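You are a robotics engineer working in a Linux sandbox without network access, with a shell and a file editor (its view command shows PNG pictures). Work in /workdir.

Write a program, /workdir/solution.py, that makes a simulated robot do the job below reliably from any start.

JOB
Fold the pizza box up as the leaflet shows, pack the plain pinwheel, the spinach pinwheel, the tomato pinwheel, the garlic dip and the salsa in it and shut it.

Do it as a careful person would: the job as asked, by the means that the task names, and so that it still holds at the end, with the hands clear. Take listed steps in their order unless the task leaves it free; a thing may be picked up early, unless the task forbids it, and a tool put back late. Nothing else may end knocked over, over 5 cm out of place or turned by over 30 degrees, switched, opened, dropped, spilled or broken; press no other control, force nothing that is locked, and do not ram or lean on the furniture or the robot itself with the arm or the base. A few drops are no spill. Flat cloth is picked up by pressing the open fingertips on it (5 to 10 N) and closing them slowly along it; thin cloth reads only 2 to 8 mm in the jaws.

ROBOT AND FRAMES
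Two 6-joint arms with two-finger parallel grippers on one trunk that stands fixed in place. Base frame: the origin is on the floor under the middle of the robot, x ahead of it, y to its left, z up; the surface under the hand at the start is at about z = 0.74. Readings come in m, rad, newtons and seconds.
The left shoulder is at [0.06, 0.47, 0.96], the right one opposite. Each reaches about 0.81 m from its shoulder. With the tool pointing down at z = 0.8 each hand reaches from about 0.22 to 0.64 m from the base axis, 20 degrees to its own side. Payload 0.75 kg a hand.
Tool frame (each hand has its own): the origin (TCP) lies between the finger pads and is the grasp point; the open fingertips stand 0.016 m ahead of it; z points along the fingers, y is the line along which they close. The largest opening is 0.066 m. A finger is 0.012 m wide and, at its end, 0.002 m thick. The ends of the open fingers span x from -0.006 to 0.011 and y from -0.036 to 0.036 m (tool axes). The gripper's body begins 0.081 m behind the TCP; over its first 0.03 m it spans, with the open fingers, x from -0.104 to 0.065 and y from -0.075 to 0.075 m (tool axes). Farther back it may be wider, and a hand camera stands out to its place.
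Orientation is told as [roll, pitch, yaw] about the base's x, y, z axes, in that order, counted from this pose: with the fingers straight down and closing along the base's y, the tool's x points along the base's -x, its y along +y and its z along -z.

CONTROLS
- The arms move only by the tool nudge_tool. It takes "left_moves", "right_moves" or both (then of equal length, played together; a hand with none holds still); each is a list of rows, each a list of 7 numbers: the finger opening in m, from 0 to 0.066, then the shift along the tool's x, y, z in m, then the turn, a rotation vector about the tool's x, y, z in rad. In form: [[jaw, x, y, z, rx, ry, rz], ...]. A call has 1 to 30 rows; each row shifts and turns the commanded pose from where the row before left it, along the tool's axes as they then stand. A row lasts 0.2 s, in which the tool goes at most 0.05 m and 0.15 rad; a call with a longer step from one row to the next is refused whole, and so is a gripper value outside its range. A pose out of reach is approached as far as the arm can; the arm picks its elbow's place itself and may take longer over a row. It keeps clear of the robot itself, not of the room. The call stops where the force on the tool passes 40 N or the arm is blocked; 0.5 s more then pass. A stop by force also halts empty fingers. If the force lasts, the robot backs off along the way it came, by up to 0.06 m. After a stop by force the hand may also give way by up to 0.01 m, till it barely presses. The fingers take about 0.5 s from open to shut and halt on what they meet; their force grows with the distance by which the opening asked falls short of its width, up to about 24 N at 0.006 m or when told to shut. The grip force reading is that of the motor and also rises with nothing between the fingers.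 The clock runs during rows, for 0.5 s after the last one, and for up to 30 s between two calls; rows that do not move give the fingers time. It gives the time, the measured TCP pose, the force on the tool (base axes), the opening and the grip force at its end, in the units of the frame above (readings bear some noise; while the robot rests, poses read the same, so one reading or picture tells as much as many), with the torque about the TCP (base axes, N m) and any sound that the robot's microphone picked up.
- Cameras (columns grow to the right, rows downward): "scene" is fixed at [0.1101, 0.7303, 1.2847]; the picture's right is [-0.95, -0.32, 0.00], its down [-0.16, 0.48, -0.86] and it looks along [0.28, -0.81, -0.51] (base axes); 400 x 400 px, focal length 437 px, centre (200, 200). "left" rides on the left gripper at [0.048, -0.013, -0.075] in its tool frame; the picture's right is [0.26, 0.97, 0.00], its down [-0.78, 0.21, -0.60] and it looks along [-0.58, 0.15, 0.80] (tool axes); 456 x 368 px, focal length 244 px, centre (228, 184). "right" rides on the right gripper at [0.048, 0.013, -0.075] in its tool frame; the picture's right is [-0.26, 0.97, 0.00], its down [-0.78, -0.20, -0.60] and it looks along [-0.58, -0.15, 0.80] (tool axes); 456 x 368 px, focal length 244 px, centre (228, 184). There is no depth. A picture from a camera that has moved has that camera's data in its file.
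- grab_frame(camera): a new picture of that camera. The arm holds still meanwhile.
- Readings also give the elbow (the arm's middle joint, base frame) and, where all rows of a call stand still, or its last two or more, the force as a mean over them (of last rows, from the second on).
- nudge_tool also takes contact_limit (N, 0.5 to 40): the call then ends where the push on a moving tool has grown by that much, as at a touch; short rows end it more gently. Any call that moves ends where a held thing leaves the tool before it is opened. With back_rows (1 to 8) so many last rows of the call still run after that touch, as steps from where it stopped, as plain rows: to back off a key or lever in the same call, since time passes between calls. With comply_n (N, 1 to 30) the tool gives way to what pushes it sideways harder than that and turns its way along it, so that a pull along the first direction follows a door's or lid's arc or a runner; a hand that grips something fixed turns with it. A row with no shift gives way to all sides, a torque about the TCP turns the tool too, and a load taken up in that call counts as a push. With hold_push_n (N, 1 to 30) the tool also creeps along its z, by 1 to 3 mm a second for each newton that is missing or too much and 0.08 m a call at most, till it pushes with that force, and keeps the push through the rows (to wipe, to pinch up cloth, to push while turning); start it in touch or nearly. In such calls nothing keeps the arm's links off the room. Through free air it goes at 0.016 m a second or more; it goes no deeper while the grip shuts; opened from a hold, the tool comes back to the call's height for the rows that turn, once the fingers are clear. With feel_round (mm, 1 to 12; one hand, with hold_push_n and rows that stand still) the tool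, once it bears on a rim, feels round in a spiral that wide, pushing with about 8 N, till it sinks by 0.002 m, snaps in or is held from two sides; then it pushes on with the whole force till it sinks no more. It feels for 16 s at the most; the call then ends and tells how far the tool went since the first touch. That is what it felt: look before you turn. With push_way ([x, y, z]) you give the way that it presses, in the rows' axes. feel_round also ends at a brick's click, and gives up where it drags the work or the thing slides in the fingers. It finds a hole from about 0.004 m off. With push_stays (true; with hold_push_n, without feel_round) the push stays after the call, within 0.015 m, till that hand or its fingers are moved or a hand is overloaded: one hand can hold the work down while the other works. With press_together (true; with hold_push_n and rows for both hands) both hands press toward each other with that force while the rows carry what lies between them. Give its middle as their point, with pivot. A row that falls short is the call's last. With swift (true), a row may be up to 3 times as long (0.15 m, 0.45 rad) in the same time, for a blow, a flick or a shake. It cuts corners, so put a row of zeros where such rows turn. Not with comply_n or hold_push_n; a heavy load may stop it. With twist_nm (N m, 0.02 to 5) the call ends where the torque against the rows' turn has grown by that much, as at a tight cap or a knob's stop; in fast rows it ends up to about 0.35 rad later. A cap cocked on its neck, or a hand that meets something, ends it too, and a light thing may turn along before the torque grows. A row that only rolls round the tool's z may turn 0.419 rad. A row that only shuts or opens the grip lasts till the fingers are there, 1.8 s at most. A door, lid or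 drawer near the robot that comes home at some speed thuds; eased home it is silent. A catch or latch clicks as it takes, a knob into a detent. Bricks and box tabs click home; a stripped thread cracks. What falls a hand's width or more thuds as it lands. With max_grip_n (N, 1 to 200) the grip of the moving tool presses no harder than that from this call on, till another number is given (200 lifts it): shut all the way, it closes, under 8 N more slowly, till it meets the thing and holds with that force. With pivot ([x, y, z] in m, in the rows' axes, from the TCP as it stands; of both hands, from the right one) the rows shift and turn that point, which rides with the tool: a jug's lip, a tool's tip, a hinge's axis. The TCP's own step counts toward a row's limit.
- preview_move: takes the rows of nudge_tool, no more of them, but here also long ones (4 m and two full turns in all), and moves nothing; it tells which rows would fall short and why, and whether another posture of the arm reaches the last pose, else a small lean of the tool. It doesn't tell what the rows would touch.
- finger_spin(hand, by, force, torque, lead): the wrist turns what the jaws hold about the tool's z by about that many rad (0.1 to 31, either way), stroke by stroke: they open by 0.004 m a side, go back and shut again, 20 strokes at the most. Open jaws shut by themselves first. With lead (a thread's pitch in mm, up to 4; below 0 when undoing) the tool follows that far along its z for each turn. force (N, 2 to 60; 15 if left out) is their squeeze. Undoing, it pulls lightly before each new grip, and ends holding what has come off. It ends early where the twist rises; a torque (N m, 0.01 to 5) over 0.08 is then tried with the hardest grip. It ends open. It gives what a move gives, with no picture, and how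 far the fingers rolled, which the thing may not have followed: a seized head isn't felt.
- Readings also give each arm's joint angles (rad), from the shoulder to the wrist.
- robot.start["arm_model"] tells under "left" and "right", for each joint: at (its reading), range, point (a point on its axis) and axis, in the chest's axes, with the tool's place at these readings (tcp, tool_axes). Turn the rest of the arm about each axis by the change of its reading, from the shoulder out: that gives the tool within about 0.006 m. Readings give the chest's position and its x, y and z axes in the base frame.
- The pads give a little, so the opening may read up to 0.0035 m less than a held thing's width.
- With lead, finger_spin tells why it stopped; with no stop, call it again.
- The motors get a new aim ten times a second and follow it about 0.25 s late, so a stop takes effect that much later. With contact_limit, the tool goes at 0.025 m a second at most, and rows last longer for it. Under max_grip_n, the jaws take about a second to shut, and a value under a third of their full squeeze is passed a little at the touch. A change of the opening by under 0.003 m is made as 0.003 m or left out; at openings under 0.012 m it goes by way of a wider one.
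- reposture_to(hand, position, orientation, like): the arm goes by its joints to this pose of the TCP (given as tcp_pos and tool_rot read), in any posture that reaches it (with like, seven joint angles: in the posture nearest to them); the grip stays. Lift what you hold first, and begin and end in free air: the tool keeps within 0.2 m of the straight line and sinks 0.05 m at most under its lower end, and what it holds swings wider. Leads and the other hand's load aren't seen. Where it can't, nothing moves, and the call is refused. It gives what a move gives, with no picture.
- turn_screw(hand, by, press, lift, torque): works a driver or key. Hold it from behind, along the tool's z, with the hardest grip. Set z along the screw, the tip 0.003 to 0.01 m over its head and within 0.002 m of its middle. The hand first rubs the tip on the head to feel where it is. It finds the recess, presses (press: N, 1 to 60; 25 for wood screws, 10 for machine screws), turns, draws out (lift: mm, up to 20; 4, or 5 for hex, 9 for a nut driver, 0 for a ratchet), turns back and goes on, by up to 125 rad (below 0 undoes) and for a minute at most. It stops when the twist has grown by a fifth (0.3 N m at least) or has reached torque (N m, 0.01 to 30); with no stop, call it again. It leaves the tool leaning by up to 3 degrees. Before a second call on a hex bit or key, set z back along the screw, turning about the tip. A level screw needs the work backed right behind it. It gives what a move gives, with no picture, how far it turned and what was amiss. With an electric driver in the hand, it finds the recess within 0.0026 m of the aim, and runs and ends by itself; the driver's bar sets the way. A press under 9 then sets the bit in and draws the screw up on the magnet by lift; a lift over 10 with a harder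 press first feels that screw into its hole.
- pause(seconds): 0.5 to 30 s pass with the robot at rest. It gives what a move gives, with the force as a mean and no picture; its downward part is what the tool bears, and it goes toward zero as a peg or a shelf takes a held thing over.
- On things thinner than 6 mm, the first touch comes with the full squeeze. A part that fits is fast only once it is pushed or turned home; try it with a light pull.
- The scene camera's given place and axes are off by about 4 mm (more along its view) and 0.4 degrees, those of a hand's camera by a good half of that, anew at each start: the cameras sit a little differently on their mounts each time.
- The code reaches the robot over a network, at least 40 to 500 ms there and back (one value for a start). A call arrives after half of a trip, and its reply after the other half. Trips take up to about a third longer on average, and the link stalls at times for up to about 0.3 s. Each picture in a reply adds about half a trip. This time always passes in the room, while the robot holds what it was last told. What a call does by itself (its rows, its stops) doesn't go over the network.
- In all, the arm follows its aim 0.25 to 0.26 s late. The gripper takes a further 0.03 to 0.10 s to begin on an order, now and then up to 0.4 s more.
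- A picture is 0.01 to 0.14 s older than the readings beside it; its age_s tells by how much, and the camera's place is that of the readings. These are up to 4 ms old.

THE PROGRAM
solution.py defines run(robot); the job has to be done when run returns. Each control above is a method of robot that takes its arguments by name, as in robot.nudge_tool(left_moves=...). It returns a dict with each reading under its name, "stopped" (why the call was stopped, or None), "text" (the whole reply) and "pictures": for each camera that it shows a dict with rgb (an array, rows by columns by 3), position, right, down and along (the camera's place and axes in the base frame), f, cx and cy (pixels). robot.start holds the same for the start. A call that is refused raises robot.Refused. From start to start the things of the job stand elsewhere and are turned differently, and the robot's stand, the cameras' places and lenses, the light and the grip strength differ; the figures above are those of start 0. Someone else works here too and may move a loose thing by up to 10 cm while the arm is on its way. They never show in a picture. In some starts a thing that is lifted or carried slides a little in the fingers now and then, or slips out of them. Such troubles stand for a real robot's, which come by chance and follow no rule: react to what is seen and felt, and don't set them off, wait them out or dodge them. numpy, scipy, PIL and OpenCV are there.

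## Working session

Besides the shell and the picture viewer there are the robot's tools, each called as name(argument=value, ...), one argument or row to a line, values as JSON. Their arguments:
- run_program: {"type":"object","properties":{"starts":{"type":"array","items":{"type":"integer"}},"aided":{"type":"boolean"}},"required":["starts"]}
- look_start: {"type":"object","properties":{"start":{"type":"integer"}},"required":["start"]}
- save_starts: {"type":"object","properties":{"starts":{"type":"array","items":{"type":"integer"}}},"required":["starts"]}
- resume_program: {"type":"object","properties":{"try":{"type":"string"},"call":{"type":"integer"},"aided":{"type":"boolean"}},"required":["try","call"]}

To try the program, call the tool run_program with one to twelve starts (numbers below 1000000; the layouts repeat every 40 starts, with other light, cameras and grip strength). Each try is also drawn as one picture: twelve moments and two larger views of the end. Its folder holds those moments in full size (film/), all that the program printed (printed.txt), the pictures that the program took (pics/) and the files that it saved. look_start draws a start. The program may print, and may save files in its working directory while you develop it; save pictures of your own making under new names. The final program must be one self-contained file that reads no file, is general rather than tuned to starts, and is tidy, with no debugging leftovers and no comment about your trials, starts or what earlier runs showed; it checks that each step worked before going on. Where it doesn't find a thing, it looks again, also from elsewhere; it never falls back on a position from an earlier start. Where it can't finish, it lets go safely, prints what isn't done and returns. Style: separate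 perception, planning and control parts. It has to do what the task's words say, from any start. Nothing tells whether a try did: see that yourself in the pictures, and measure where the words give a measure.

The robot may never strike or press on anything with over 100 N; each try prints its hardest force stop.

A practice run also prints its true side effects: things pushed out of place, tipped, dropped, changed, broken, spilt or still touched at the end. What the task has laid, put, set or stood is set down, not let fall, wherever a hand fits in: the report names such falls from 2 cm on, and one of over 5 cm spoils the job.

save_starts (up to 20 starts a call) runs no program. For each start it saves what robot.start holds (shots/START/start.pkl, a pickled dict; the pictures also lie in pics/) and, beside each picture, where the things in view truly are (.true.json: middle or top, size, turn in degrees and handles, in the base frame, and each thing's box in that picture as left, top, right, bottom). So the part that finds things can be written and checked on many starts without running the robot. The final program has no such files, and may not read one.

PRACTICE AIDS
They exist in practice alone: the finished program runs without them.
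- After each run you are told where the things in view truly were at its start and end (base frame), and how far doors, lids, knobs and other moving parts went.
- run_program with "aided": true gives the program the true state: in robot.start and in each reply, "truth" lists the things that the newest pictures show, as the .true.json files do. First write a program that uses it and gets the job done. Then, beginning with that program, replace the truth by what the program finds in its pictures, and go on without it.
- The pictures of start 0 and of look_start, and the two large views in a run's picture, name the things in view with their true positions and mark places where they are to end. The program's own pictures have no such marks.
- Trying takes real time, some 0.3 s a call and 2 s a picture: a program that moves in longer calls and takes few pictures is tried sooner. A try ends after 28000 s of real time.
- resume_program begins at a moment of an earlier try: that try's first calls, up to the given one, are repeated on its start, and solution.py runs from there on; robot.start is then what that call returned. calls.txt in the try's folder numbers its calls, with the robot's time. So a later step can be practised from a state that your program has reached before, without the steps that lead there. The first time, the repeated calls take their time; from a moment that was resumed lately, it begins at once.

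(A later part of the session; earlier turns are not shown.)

```bash
cd /workdir && wc -l src/*.py && cat dev/ed.py
```

```text
   245 src/a_model.py
   644 src/b_see.py
   299 src/c_plan.py
   285 src/c_plan2.py
   153 src/c_plan3.py
   193 src/d_arm.py
   192 src/e_work.py
   506 src/f_job.py
  2517 total
def _p(path): return '/workdir/'+(path if '/' in path else f'src/{path}.py')
def sub(path,old,new):
    path=_p(path); s=open(path).read(); assert s.count(old)==1,(path,old[:60],s.count(old)); open(path,'w').write(s.replace(old,new))
def cut(path,start,end,new=''):
    path=_p(path); s=open(path).read(); assert s.count(start)==1,(path,start,s.count(start)); i=s.index(start); j=s.index(end,i+len(start)) if end else len(s); open(path,'w').write(s[:i]+new+s[j:])
def add(path,new): open(_p(path),'a').write(new)
```

```bash
cd /workdir && cat src/f_job.py | head -420
```

```text
# ======================================================================================
# THE JOB
# ======================================================================================

GENTLE_GRIP = 4                  # newtons, well under what dents food
PACKING_PLACE = 0.375, -0.1, 0   # where both hands reach the box best once its walls stand
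SPRUNG_OPEN = {"front wall": 53, "wall top": 50, "inner wall": 45}
AJAR = {"back wall": 70, "lid": 55}
STANDING = 76                    # degrees from which a wing or the flap finds its way into the box


class Hands(Workplace):
    """Carries out actions on the box."""

    holding = None

    def approach(self, option, hand):
        """Brings a hand to the start of its moves, and returns them as planned after a last look from there."""
        arm = self.arms[hand]
        for attempt in range(3):
            plan = option(self.box)
            misses = self.tracker.misses(hand, plan.contact, plan.panel)
            if self.tracker.doubt(misses) > 2.5:
                self.study(arm, [plan.contact], misses, 1.5, tries=2)
                plan = option(self.box)
            self.go(arm, plan.start.pose, plan.start.jaw)
            if self.box_is_elsewhere(arm):
                raise Trouble("the box is not where it was")
            fresh = option(self.box)
            sure = self.tracker.doubt(misses) < 2.5 + attempt
            if sure and np.linalg.norm((fresh.contact - plan.contact)[:3, 3]) < 0.012:
                return fresh
        raise Trouble("the box does not keep its place")

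    @contextmanager
    def doing(self, action, slip, creases, or_else=()):
        """Gets the hands ready for an action, and afterwards frees them and takes over its expected result."""
        spare, option, hold = self.room.choose(action, self.box)
        if spare < TOO_TIGHT:
            raise Trouble("there is no room for the hands")
        arm = self.arms[option(self.box).hand]
        other = self.arms[OTHER[arm.hand]]
        self.park(arm if hold else other)
        try:
            if hold:
                self.holding = self.approach(hold, other.hand)
                self.lead(other, self.holding["near"])
                other.relent()
            plan = self.approach(option, arm.hand)
            try:
                yield arm, plan
                self.lead(arm, plan["leave"], max_grip_n=200)
            except Trouble:
                slip = max(slip, 15)
                self.back_off(arm)
                raise
            finally:
                unchanged = {name: angle for name, angle in self.box.angles.items() if abs(plan.result.angles[name] - angle) > 22}
                self.tracker.expect(plan.result, slip, creases, or_else or unchanged)
        finally:
            self.end_hold()

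    def end_hold(self):
        holding, self.holding = self.holding, None
        if holding:
            self.arms[holding.hand].follow(holding["leave"])

    @staticmethod
    def lead(arm, way, **options):
        if not arm.follow(way, **options):
            raise Trouble(f"the {arm.hand} hand was stopped")

    def back_off(self, arm):
        arm.move(jaw=max(arm.width + 14, 24), max_grip_n=200)
        arm.move(arm.aim @ shift(z=-50))

    def pinch(self, arm, way, newtons=200):
        self.lead(arm, way)
        arm.grip(newtons)
        if arm.width < 0.3:
            raise Trouble("the fingers missed the card")

    def lift(self, name):
        with self.doing(lifting(name), 6, {name: 9}) as (arm, plan):
            self.lead(arm, plan["near"])
            arm.settle(1.2 if self.box.angles[name] < 5 else 3)
            self.lead(arm, plan["press"])
            self.lead(arm, plan["shut"], max_grip_n=5 if "ear" in name else 8)
            self.lead(arm, plan["work"])

    def squeeze(self, name):
        with self.doing(squeezing(name), 8, {name: 10, name.replace("side", "back ear"): 6}) as (arm, plan):
            self.lead(arm, plan["near"])
            self.lead(arm, plan["shut"], max_grip_n=200)
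            arm.grip()
            self.lead(arm, plan["work"])

    def handle(self, action, creases, seconds=0.0, slip=9, or_else=()):
        with self.doing(action, slip, creases, or_else) as (arm, plan):
            self.pinch(arm, plan["near"])
            self.lead(arm, plan["work"])
            if seconds:
                arm.wait(seconds)
            self.lead(arm, plan["back"])

    def bend_wing(self, wing, held=True):
        """Bends a wing as far as the gripper's body lets it. True if the card has not pried the jaws apart."""
        with self.doing(overbending_wing(wing, held), 9, {wing: 8, "back wall": 3, "lid": 3}) as (arm, plan):
            self.lead(arm, plan["near"][:-1])
            arm.settle(1.2)
            self.pinch(arm, plan["near"][-1:])
            self.lead(arm, plan["work"])
            arm.wait(15)
            firm = arm.width < CARD + 0.5
            self.lead(arm, plan["back"])
            return firm

    def tip_back(self):
        """The front wall is held lightly and pressed on afterwards, since the strain works its tabs loose."""
        with self.doing(tipping_back(), 9, {"back wall": 10, "lid": 8}) as (arm, plan):
            self.pinch(arm, plan["near"], 20)
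            self.lead(arm, plan["work"])
            arm.wait(10)
            self.lead(arm, plan["back"])
        with suppress(Trouble):
            self.press(pressing_wall_top(), 1)

    def tip_forward(self):
        with self.doing(tipping_forward(), 8, {"front wall": 8, "wall top": 2, "inner wall": 2}) as (arm, plan):
            self.pinch(arm, plan["near"])
            self.lead(arm, plan["work"])
            arm.wait(10)
            half = len(plan["back"]) // 2
            self.lead(arm, plan["back"][:half])
            self.end_hold()
            self.lead(arm, plan["back"][half:])

    def roll(self):
        with self.doing(rolling_over(), 4, {"front wall": 1.5}, SPRUNG_OPEN) as (arm, plan):
            self.lead(arm, plan["near"])
            arm.insist(plan["work"], 6)
            if arm.insist(plan["press"], 14)[2] < -6:
                raise Trouble("the ears do not give way")
            arm.insist(plan["curl"], 5)
            for step in plan["sink"] + plan["shut"]:
                self.lead(arm, [step])
            self._latch(arm, plan)

    def seat_tabs(self):
        with self.doing(seating_tabs(), 4, {"front wall": 1.5}, SPRUNG_OPEN) as (arm, plan):
            self.lead(arm, plan["near"])
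            self._latch(arm, plan)

    def _latch(self, arm, plan):
        """A hard squeeze brings the tabs over their slots, and a light one draws them down till they click."""
        for newtons in (5, 9, 12):
            arm.grip()
            if arm.width < 11:
                break
            arm.move(push=down(newtons))
        else:
            raise Trouble("the inner wall does not go home")
        for force in (8, 11, 11):
            if self.clicks:
                break
            self.lead(arm, plan["regrip"], max_grip_n=200)
            arm.grip()
            arm.grip(force)
            for step in plan["draw"]:
                if not self.clicks and arm.pose[2, 3] > TABLE + 6 * MM:
                    self.lead(arm, [step])
            arm.move(arm.pose)

    def press(self, action, seconds, creases=()):
        """Presses on the box, and tells how many millimetres above their aim the fingertips have stayed."""
        with self.doing(action, 2, creases) as (arm, plan):
            self.lead(arm, plan["near"])
            arm.wait(seconds)
            return (arm.pose - plan.contact)[2, 3] / MM

    def push_lid(self):
        with self.doing(pushing_lid(), 5, {"back wall": 7, "lid": 6}) as (arm, plan):
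            self.lead(arm, plan["near"] + plan["work"])
            arm.wait(10)
            self.lead(arm, plan["back"])

    def push_lid_shut(self):
        """The lid is pushed over till it hovers above the front wall, the flap is tucked in, and the lid
        is pressed home. False if the wings have landed on the sides, and the lid has been let open again."""
        with self.doing(pushing_lid(shut=True), 5, {"back wall": 4, "lid": 4, "flap": 3}, AJAR) as (arm, plan):
            self.lead(arm, plan["near"] + plan["work"])
            if (arm.aim - arm.pose)[:3, 3] @ plan["work"][-1].box.frame("lid")[:3, 2] > 4.5 * MM:
                plan.result = self.box.bent({"back wall": 41, "lid": 17})
                plan.parts["leave"] = [Step(step.pose) for step in (plan["near"] + plan["work"])[::-1]]
                return False
            self.lead(arm, plan["hover"])
            self.lead(self.left, self.holding["work"], pace=0.4)
            self.lead(arm, plan["enter"])
            self.lead(self.left, self.holding["ease"])
            self.lead(arm, plan["sink"])
            self.end_hold()
            self.lead(arm, plan["home"])
            arm.wait(5)
            return True

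    def ferry(self, name):
        """Takes one of the goods to a free spot in the box and sets it down there."""
        arm = self.left
        taking, put = self._come_to(name)
        self.views_of_goods.clear()
        self.lead(arm, taking["near"][:-1])
        arm.settle(2)
        try:
            self.lead(arm, taking["near"][-1:], pace=0.5)
            arm.grip(GENTLE_GRIP)
            self._feel_for(name)
            self.lead(arm, taking["leave"], pace=0.6)
            self._feel_for(name)
            self.go(arm, put(self.box).start.pose)
            self._feel_for(name)
            if self.box_is_elsewhere(arm):
                raise Trouble("the box is not where it was")
            putting = put(self.box)
            self.lead(arm, putting["near"], pace=0.5)
            self._feel_for(name)
        except Trouble:
            self._put_back(taking)
            raise
        self.goods[name] = apply(putting.contact, HELD * MM) * [1, 1, 0] + Z * (TABLE + CARD * MM)
        self._let_go(putting["leave"])

    def _come_to(self, name):
        """Brings the open hand up to one of the goods and sees that it is still there: (plan to take it, way to put it)."""
        for _ in range(5):
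            foot = self.goods[name]
            take, put = ferrying(self.room, foot, self.others(name), self.tray, self.box)
            self.go(self.left, take(foot, self.box).start.pose)
            if name not in self.spot(foot, 0.13):
                self.seek(name, foot)
            elif np.linalg.norm(self.goods[name] - foot) < 0.012:
                return take(self.goods[name], self.box), put
        raise Trouble(f"the {name} does not keep its place")

    def _feel_for(self, name):
        self.left.loaded = 2 * RADIUS - 8 < self.left.width < 2 * RADIUS + 4
        if not self.left.loaded:
            raise Trouble(f"the {name} is not in the fingers")

    def _put_back(self, taking):
        arm = self.left
        if arm.loaded:
            with suppress(Trouble):
                self.go(arm, taking["leave"][0].pose)
            arm.move(shift(z=(taking.contact - arm.aim)[2, 3] / MM) @ arm.aim, pace=0.5)
        self._let_go([Step(arm.aim, 58), Step(shift(z=50) @ arm.aim)])

    def _let_go(self, way):
        self.left.loaded = False
        self.lead(self.left, way[:1] * 3)
        self.lead(self.left, way[1:], max_grip_n=200)

    def lay_flat(self, name):
        """Pushes one of the goods over if it has come to stand on its edge."""
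        face = self.on_edge(name)
        if face is not None:
            _, option, _ = self.room.choose(toppling(face, self.others(name)), self.box, TOO_TIGHT)
            if option:
                plan = option(self.box)
                self.go(self.left, plan.start.pose, 0)
                self.views_of_goods.clear()
                self.lead(self.left, plan["near"] + plan["leave"], pace=0.5)

    def shove(self, action):
        with self.doing(action, 15, {}) as (arm, plan):
            self.lead(arm, plan["near"])
            self.lead(arm, plan["work"], pace=0.7)

    def make_room(self, needs, liked):
        """Moves the box if the hands lack room for the coming actions, given as (action, crease angles)
        with the next one first; True if it did."""
        spares = [self.room.choose(action, self.box.bent(angles))[0] for action, angles in needs]
        room = self.room.room_for(self.box)
        first, least = spares[0], min(*spares, room + AMPLE / 2)
        if least > ENOUGH and room > 0:
            return False
        for moving, move in ((carrying, partial(self.handle, creases={})), (dragging, self.shove)):
            if moving(self.box, self.box.floor).options:
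                spare, place = self.room.place_for(needs, liked, self.box, partial(moving, self.box))
                if place is not None and min(first, room) > 0 and apart(place, self.box.floor) < 0.012:
                    return False
                if spare > max(least + 3, TOO_TIGHT) or spare > TOO_TIGHT > first:
                    move(moving(self.box, place))
                    return True
            if first > 0:
                break
        return len(needs) > 1 and first <= 0 and self.make_room(needs[:1], liked)


class Job(Hands):
    """The leaflet's steps. Each looks at what the box is like and does the next thing, till its goal is seen to be met."""

    def __init__(self, robot):
        super().__init__(robot)
        self.bends_owed = dict.fromkeys(WINGS, 3)      # tries that are left to bend each wing with a firm grip
        self.tried, self.in_order, self.lid_pressed = Counter(), False, False

    def achieve(self, step, creases, tries, goal):
        for attempt in range(tries):
            try:
                if attempt and creases:
                    self.check(self.right, creases)
                if step():
                    return
            except Trouble as trouble:
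                print(f"{goal}: {trouble}; trying again")
        raise Trouble(f"could not {goal}")

    def raise_sides(self):
        def ease(side):
            ear = side + " back ear"
            return min(self.room.choose(lifting(ear), self.box)[0], self.room.choose(tilting(side), self.box.bent({ear: 20}))[0], 5)

        for side in sorted(SIDES, key=ease, reverse=True):
            self.achieve(partial(self._raise_side, side), [side + " side", side + " back ear"], 24, f"fold the {side} side up")

    def _raise_side(self, side):
        wall, ear = side + " side", side + " back ear"
        angle = self.box.angles[wall]
        if angle > 79:
            return True
        stages = [(lifting(ear), {}), (tilting(side), {ear: 20}), (lifting(wall), {wall: 20}),
                  (squeezing(wall), {wall: 32}), (overbending(wall), {wall: 62})]
        stage = 4 if angle > 48 else 3 if angle > 28 else 2 if angle > 12 else int(self.box.angles[ear] > 12)
        if self.make_room([(stages[stage][0], {})] + stages[stage + 1:], (0.37 - 0.02 * SIDES[side], -0.2, 0)):
            return False
        if stage in (0, 2):
            self.lift(wall if stage else ear)
        elif stage == 1:
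            self.handle(tilting(side), {wall: 8, ear: 5}, 8)
        elif stage == 3:
            self.squeeze(wall)
        else:
            self.handle(overbending(wall), {wall: 5, ear: 14, side + " front ear": 5}, 12)

    def turn_ears_in(self, end):
        for side in SIDES:
            self.achieve(partial(self._turn_ear_in, side, end), [f"{side} {end} ear"], 8, f"turn the {side} {end} ear in")

    def _turn_ear_in(self, side, end):
        ear = f"{side} {end} ear"
        if self.box.angles[ear] > 72:
            return True
        ears = [f"{side} {end} ear" for side in SIDES]
        liked = (0.36, -0.22, 0) if end == "front" else PACKING_PLACE
        if not self.make_room([(rolling(name), {}) for name in ears if self.box.angles[name] <= 72], liked):
            self.handle(rolling(ear), {ear: 6}, 10 if end == "front" else 4)

    def roll_front_wall(self):
        self.achieve(self._roll_front_wall, ["front wall", "inner wall"], 12, "roll the front wall over")

    def _roll_front_wall(self):
        angles = self.box.angles
        if self.clicks:
            self.tracker.lock({**ROLLED, **UPRIGHT})
            self.press(pressing_wall_top(), 1)
            return True
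        if angles["front wall"] > 84 and angles["wall top"] + angles["inner wall"] > 160:
            self.press(pressing_wall_top(), 1)
            return None if self.clicks else self.seat_tabs()
        flat = angles["front wall"] < 14
        needs = [(tipping_forward(), {}), (rolling_over(), {"front wall": 25})] if flat else [(rolling_over(), {})]
        if not self.make_room(needs, (0.38, -0.15, 0)):
            return self.tip_forward() if flat else self.roll()

    def raise_lid_flaps(self):
        for name in (*WINGS, "flap"):
            self.achieve(partial(self._raise_lid_part, name), [name, "back wall", "lid"], 12, f"fold the {name} up")

    def _lid_needs(self, raised):
        angles, needs = self.box.angles, []
        for wing in WINGS:
            if angles[wing] < 45:
                needs += [(raising_wing(wing), raised), (overbending_wing(wing), {**raised, wing: 60})]
            elif not self._stands(wing):
                needs += [(overbending_wing(wing), raised)]
        wings_up = {**raised, "far wing": 84, "near wing": 84}
        return needs + [(raising_flap(), wings_up), (pushing_lid(), {**wings_up, "flap": 84})] + self._packing_needs()

    @staticmethod
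    def _packing_needs():
        opened = {"back wall": 41, "lid": 10, "flap": 84, "far wing": 84, "near wing": 84}
        return [(setting_down(SPOTS[0]), opened), (setting_down(SPOTS[-1]), opened), (pushing_lid(shut=True), opened)]

    def _lifts_lid(self, least):
        """If the lid slopes by less than some degrees, tips the box back to bend the back wall; True if it had to."""
        if self.box.angles["back wall"] + self.box.angles["lid"] > least:
            return False
        if not self.make_room([(tipping_back(), {})] + self._lid_needs({"back wall": 28, "lid": 0}), PACKING_PLACE):
            self.tip_back()
        return True

    def _stands(self, name):
        return self.box.angles[name] > STANDING and not self.bends_owed.get(name)

    def _raise_lid_part(self, name):
        if self._stands(name):
            return True
        needs, untouched = self._lid_needs({}), self.box.angles["far wing"] < 20
        if self._lifts_lid(21 if untouched else 12) or self.make_room(needs, PACKING_PLACE):
            return False
        if self.room.choose(needs[0][0], self.box)[0] < TOO_TIGHT and self._lifts_lid(21):
            return False
        if name == "flap" or self.box.angles[name] < 45:
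            self.handle(needs[0][0], {name: 8, "back wall": 3, "lid": 3}, 10 if name == "flap" else 1)
        else:
            self.bends_owed[name] = 0 if self.bend_wing(name) else max(self.bends_owed[name] - 1, 0)

    def raise_back_wall(self):
```

```bash
cd /workdir && sed -n 420,510p src/f_job.py; cat src/d_arm.py
```

```text
    def raise_back_wall(self):
        self.achieve(self._raise_back_wall, ["back wall", "lid"], 7, "fold the back wall up")
        with suppress(Trouble):
            self.press(pressing_wall_top(), 1)

    def _raise_back_wall(self):
        if self.box.angles["back wall"] > 35:
            return True
        cramped = self.room.choose(pushing_lid(), self.box)[0] < TOO_TIGHT
        if not self._lifts_lid(20 if cramped else 8) and not self.make_room([(pushing_lid(), {})], PACKING_PLACE):
            self.push_lid()

    def pack(self):
        self.achieve(lambda: not self.make_room(self._packing_needs(), PACKING_PLACE), ["back wall"], 5, "make room for packing")
        self.park(self.right)
        self.achieve(self._pack_next, (), 20, "pack the five things")

    def _pack_next(self):
        if not self.in_order:
            with suppress(Trouble):
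                self.find_tray(self.tray[:3, 3])
            self.spot(self.tray[:3, 3], 0.2)
        if not self.in_order and self.tried:
            self.find_box(self.left)
            self.look_at(self.left, self.box.floor[:3, 3], (0.22, 0.34))
            self.spot(self.box.floor[:3, 3], 0.2)
        waiting = [name for name in GOODS if not (name in self.tried and name in self.goods and self.in_box(self.goods[name]))]
        if not waiting:
            return True
        name, self.in_order = waiting[0], False
        self.tried[name] += 1
        if self.tried[name] > 2:
            self.lay_flat(name)
        if self.tried[name] > 1 or name not in self.goods:
            self.seek(name, self.goods.get(name, self.tray[:3, 3]))
        self.ferry(name)
        self.seek(name, self.box.floor[:3, 3])
        self.in_order = True

    def shut(self):
        self.achieve(self._shut, ["back wall", "lid"], 16, "shut the lid")

    def _shut(self):
        slope, pressed, self.lid_pressed = self.box.angles["back wall"] + self.box.angles["lid"], self.lid_pressed, False
        if pressed and slope > 177:
            return True
        if slope > 168:
            self.lid_pressed = self.press(pressing_lid(), 10, {"back wall": 3, "lid": 4}) < 10
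        elif any(self.bends_owed.values()):
            wing = max(WINGS, key=self.bends_owed.get)
            if not self.make_room([(overbending_wing(wing, held=False), {})], PACKING_PLACE):
                self.bends_owed[wing] -= 1
                self.bend_wing(wing, held=False)
        elif not self.make_room([(pushing_lid(shut=True), {})], PACKING_PLACE) and not self.push_lid_shut():
            self.bends_owed = dict.fromkeys(WINGS, 1)

    def clear_hands(self):
        for arm in (self.left, self.right):
            for _ in range(3):
                try:
                    self.park(arm)
                    break
                except Trouble:
                    with suppress(Trouble):
                        self.back_off(arm)
                        arm.move(shift(z=40) @ arm.aim)


def run(robot):
    job = Job(robot)
    stages = [("find the blank and the tray", job.survey),
              ("fold the sides up", job.raise_sides),
              ("turn the front ears in", partial(job.turn_ears_in, "front")),
              ("roll the front wall over", job.roll_front_wall),
              ("turn the back ears in", partial(job.turn_ears_in, "back")),
              ("fold the lid's wings and flap up", job.raise_lid_flaps),
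              ("fold the back wall up", job.raise_back_wall),
              ("pack the pinwheels and the dips", job.pack),
              ("shut the lid", job.shut)]
    try:
        while stages:
            stages[0][1]()
            print("Done:", stages.pop(0)[0])
    except Trouble as trouble:
        print(f"Stopped: {trouble}. Not done: {'; '.join(name for name, _ in stages)}.")
    finally:
        job.clear_hands()


# ======================================================================================
# CONTROL
# ======================================================================================

STIFFNESS = np.array([43, 265, 227, 10.4, 37, 10.4])     # of the joints' servos, N m per rad
ROW_SHIFT, ROW_TURN, ROWS = 0.049, 0.148, 30


def servo_lag(hand, q):
    """How far the joints come to rest off their command: by their load, and either way by friction."""
    load = gravity_torques(hand, q)
    sag = np.array([-0.6, 0, 0, 1, 1.3, -1.3]) + load * [0, 3.2, 3, 16, 12, 0]
    friction = np.array([6, 3, 8.5, 3, 3, 6]) + np.abs(load) * [0, 1.6, 0, 0, 0, 0]
    return sag * 1e-3, friction * 1e-3


class Arm:
    """Moves one hand along true poses, making up for the servos' lag and the readings' errors."""

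    def __init__(self, robot, hand, tracker):
        self.robot, self.hand, self.tracker, self.clicks = robot, hand, tracker, 0
        self._read(robot.start)
        self._start_afresh()
        self.jaw, self.loaded, self.partner = min(OPEN, self.width), False, None

    def _read(self, reply):
        self.reply = reply
        rough = np.delete(reply[self.hand + "_joint angles"], 2)
        fine = arm_joints(self.hand, read_pose(reply, self.hand), rough)
        self.q = fine if fine is not None and np.abs(fine - rough).max() < 0.004 else rough
        self.width = reply[self.hand + "_width"] / MM
        self.squeeze = reply[self.hand + "_gripper_force"]

    def _call(self, control, **arguments):
        try:
            self._read(getattr(self.robot, control)(**arguments))
        except self.robot.Refused as refusal:
            if control == "nudge_tool":
                self._start_afresh()
            raise Trouble(f"the {self.hand} arm refused: {refusal}") from refusal
        self.clicks += str(self.reply.get("heard")).count("click")

    def _start_afresh(self):
        self.aim_q, self.heading, self.push = self.q, np.zeros(6), FREE
        self.trim, self.anchored = np.zeros(6), False
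        self.command = arm_chain(self.hand, self.q - servo_lag(self.hand, self.q)[0])[0] @ TIP_TO_TCP

    def _carry_on(self, reply):
        """A stop of the other hand has reset this one's command too, so it takes up its push again."""
        q, jaw, push = self.aim_q, self.jaw, self.push * (0.75 if f"({self.hand} hand)" in reply["stopped"] else 1)
        self._read(reply)
        self._start_afresh()
        for _ in range(3 if push.any() else 0):
            self._call("nudge_tool", **{self.hand + "_moves": self._rows_to(q, jaw, push)})
            if not self.reply["stopped"]:
                break
            self.partner._read(self.reply)
            self.partner._start_afresh()
            self._start_afresh()

    @property
    def pose(self):
        return self.tracker.hand_pose(self.hand, self.q)

    @property
    def aim(self):
        return self.tracker.hand_pose(self.hand, self.aim_q)

    def _rows_to(self, q, jaw, push):
        self.heading = np.clip(self.heading + (q - self.aim_q) / 0.001, -1, 1)
        self.aim_q, self.jaw, self.push = q, jaw, push
        T, axes, points = arm_chain(self.hand, q)
        sag, friction = servo_lag(self.hand, q)
        torques = np.cross(axes, T[:3, 3] - points) @ push[0] + axes @ np.cross(T[:3, 1], push[1]) * MM
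        lead = torques / STIFFNESS + friction * self.heading - sag + self.trim
        target = arm_chain(self.hand, q + lead)[0] @ TIP_TO_TCP
        whole = inverse(self.command) @ target
        count = np.ceil(max(np.linalg.norm(whole[:3, 3]) / ROW_SHIFT,
                            np.linalg.norm(rotation_vector(whole)) / ROW_TURN, 1e-9))
        rows = []
        for left in range(int(count), 0, -1):
            step = blend(np.eye(4), inverse(self.command) @ target, 1 / left)
            rows.append([float(v) for v in (np.clip(jaw, 0, OPEN) * MM, *step[:3, 3], *rotation_vector(step))])
            self.command = self.command @ step
        self.command = target
        return rows

    def _play(self, marks, **options):
        """Goes through marks of (joints, jaw, push); True if it got to the last one."""
        done, rows, stops = 0, [], 0
        while done < len(marks) or rows:
            while done < len(marks) and len(rows) < ROWS:
                rows += [(done, row) for row in self._rows_to(*marks[done])]
                done += 1
            batch, rows = rows[:ROWS], rows[ROWS:]
            self._call("nudge_tool", **{self.hand + "_moves": [row for _, row in batch]}, **options)
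            why = self.reply["stopped"]
            if why or any("out of reach" in key for key in self.reply):
                self._start_afresh()
                if why:
                    self.partner._carry_on(self.reply)
                row, stops = re.search(r"row (\d+)", why or ""), stops + 1
                if not row or stops > 12 or "left the tool" not in why and f"({self.partner.hand} hand)" not in why:
                    return False
                done, rows = batch[min(int(row[1]), len(batch)) - 1][0], []
        return True

    def follow(self, way, pace=1.0, **options):
        """Goes straight from each step's pose to the next; `pace` 1 is 0.1 m or 25 degrees a second."""
        marks, start = [(self.aim_q, self.jaw, self.push)], self.aim
        for step in way:
            q, jaw, push = marks[-1]
            whole = inverse(start) @ step.pose
            length = max(np.linalg.norm(whole[:3, 3]) / 0.02, np.linalg.norm(rotation_vector(whole)) / 0.087)
            for k in steps(0, 1, pace / max(length, 1e-6)):
                q = self.tracker.joints_for(self.hand, blend(start, step.pose, k), q)
                if q is None:
                    raise Trouble(f"the {self.hand} hand cannot reach")
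                marks.append((q, jaw if step.jaw is None else jaw + k * (step.jaw - jaw),
                              push + k * (step.push - push)))
            start = step.pose
        return self._play(marks[1:], **options)

    def move(self, target=None, jaw=None, push=FREE, **options):
        return self.follow([Step(self.aim if target is None else target, jaw, push)], **options)

    def swing(self, postures, jaw=None):
        """Goes through free air by the joints, from each posture to the next."""
        marks, start = [], self.aim_q
        self.trim = np.zeros(6)
        for posture in postures:
            travel = np.abs(posture - start) @ [0.5, 0.5, 0.4, 0.2, 0.2, 0]
            for k in steps(0, 1, min(0.045 / max(travel, 1e-6), 0.11 / max(np.abs(posture - start).max(), 1e-6))):
                marks.append((start + k * (posture - start), self.jaw if jaw is None else jaw, FREE))
            start = posture
        arrived = self._play(marks)
        self.anchored &= np.linalg.norm((self.pose - self.aim)[:3, 3]) < 0.012
        self.anchor()
        return arrived

    def anchor(self):
        """In free air, gives the robot an absolute command, from which the rows can then be counted."""
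        if self.anchored:
            return
        with suppress(Trouble):
            self._call("reposture_to", hand=self.hand, position=self.command[:3, 3].tolist(),
                       orientation=Rotation.from_matrix((self.command @ DOWN)[:3, :3]).as_euler("xyz").tolist(),
                       like=list(self.reply[self.hand + "_joint angles"]))
            self.anchored = True

    def settle(self, within=1.0):
        """In free air, coaxes the joints to their aims till the hand is that many millimetres off at most."""
        for _ in range(4):
            off = inverse(self.aim) @ self.pose
            if np.linalg.norm(off[:3, 3]) < within * MM and np.linalg.norm(rotation_vector(off)) < within * 0.008:
                return
            short = self.aim_q - self.q
            behind = np.abs(short) > 0.0008
            self.trim += np.where(behind & (short * self.heading > 0.5 * np.abs(short)), 0.8 * short, 0)
            self.heading = np.where(behind, np.sign(short), self.heading)
            self._play([(self.aim_q, self.jaw, FREE)])

    def insist(self, way, most):
        """Goes step by step, and adds the push that it takes to get to each, up to `most` newtons.
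        Tells how far it has fallen short of the last one, in millimetres."""
        extra = short = np.zeros(3)
        for step in way:
            if not self.follow([step._replace(push=step.push + pushing(extra))]):
                raise Trouble(f"the {self.hand} hand was stopped")
            T, axes, points = arm_chain(self.hand, self.q)
            levers, short = np.cross(axes, T[:3, 3] - points), (self.aim - self.pose)[:3, 3]
            extra = extra + 0.6 * np.linalg.solve(levers.T @ (levers / STIFFNESS[:, None]), short)
            extra *= min(1, most / np.linalg.norm(extra))
        return short / MM

    def relent(self):
        """Takes out of a push what the joints' friction adds to its reading, which would bring on a force stop."""
        meant = np.linalg.norm(self.push[0])
        excess = np.linalg.norm(self.reply[self.hand + "_force"]) - meant - 7
        if meant and excess > 1:
            self.move(push=self.push * max(0.5, 1 - excess / meant))

    def grip(self, force=200, jaw=0.0):
        return self.move(jaw=jaw, push=self.push, max_grip_n=force)

    def wait(self, seconds):
        self._call("pause", seconds=seconds)

    def sight(self):
        rgb = self.robot.grab_frame(camera=self.hand)["pictures"][self.hand]["rgb"]
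        return self.tracker.sight(self.hand, self.q, self.heading, self.width, rgb, self.loaded)
```

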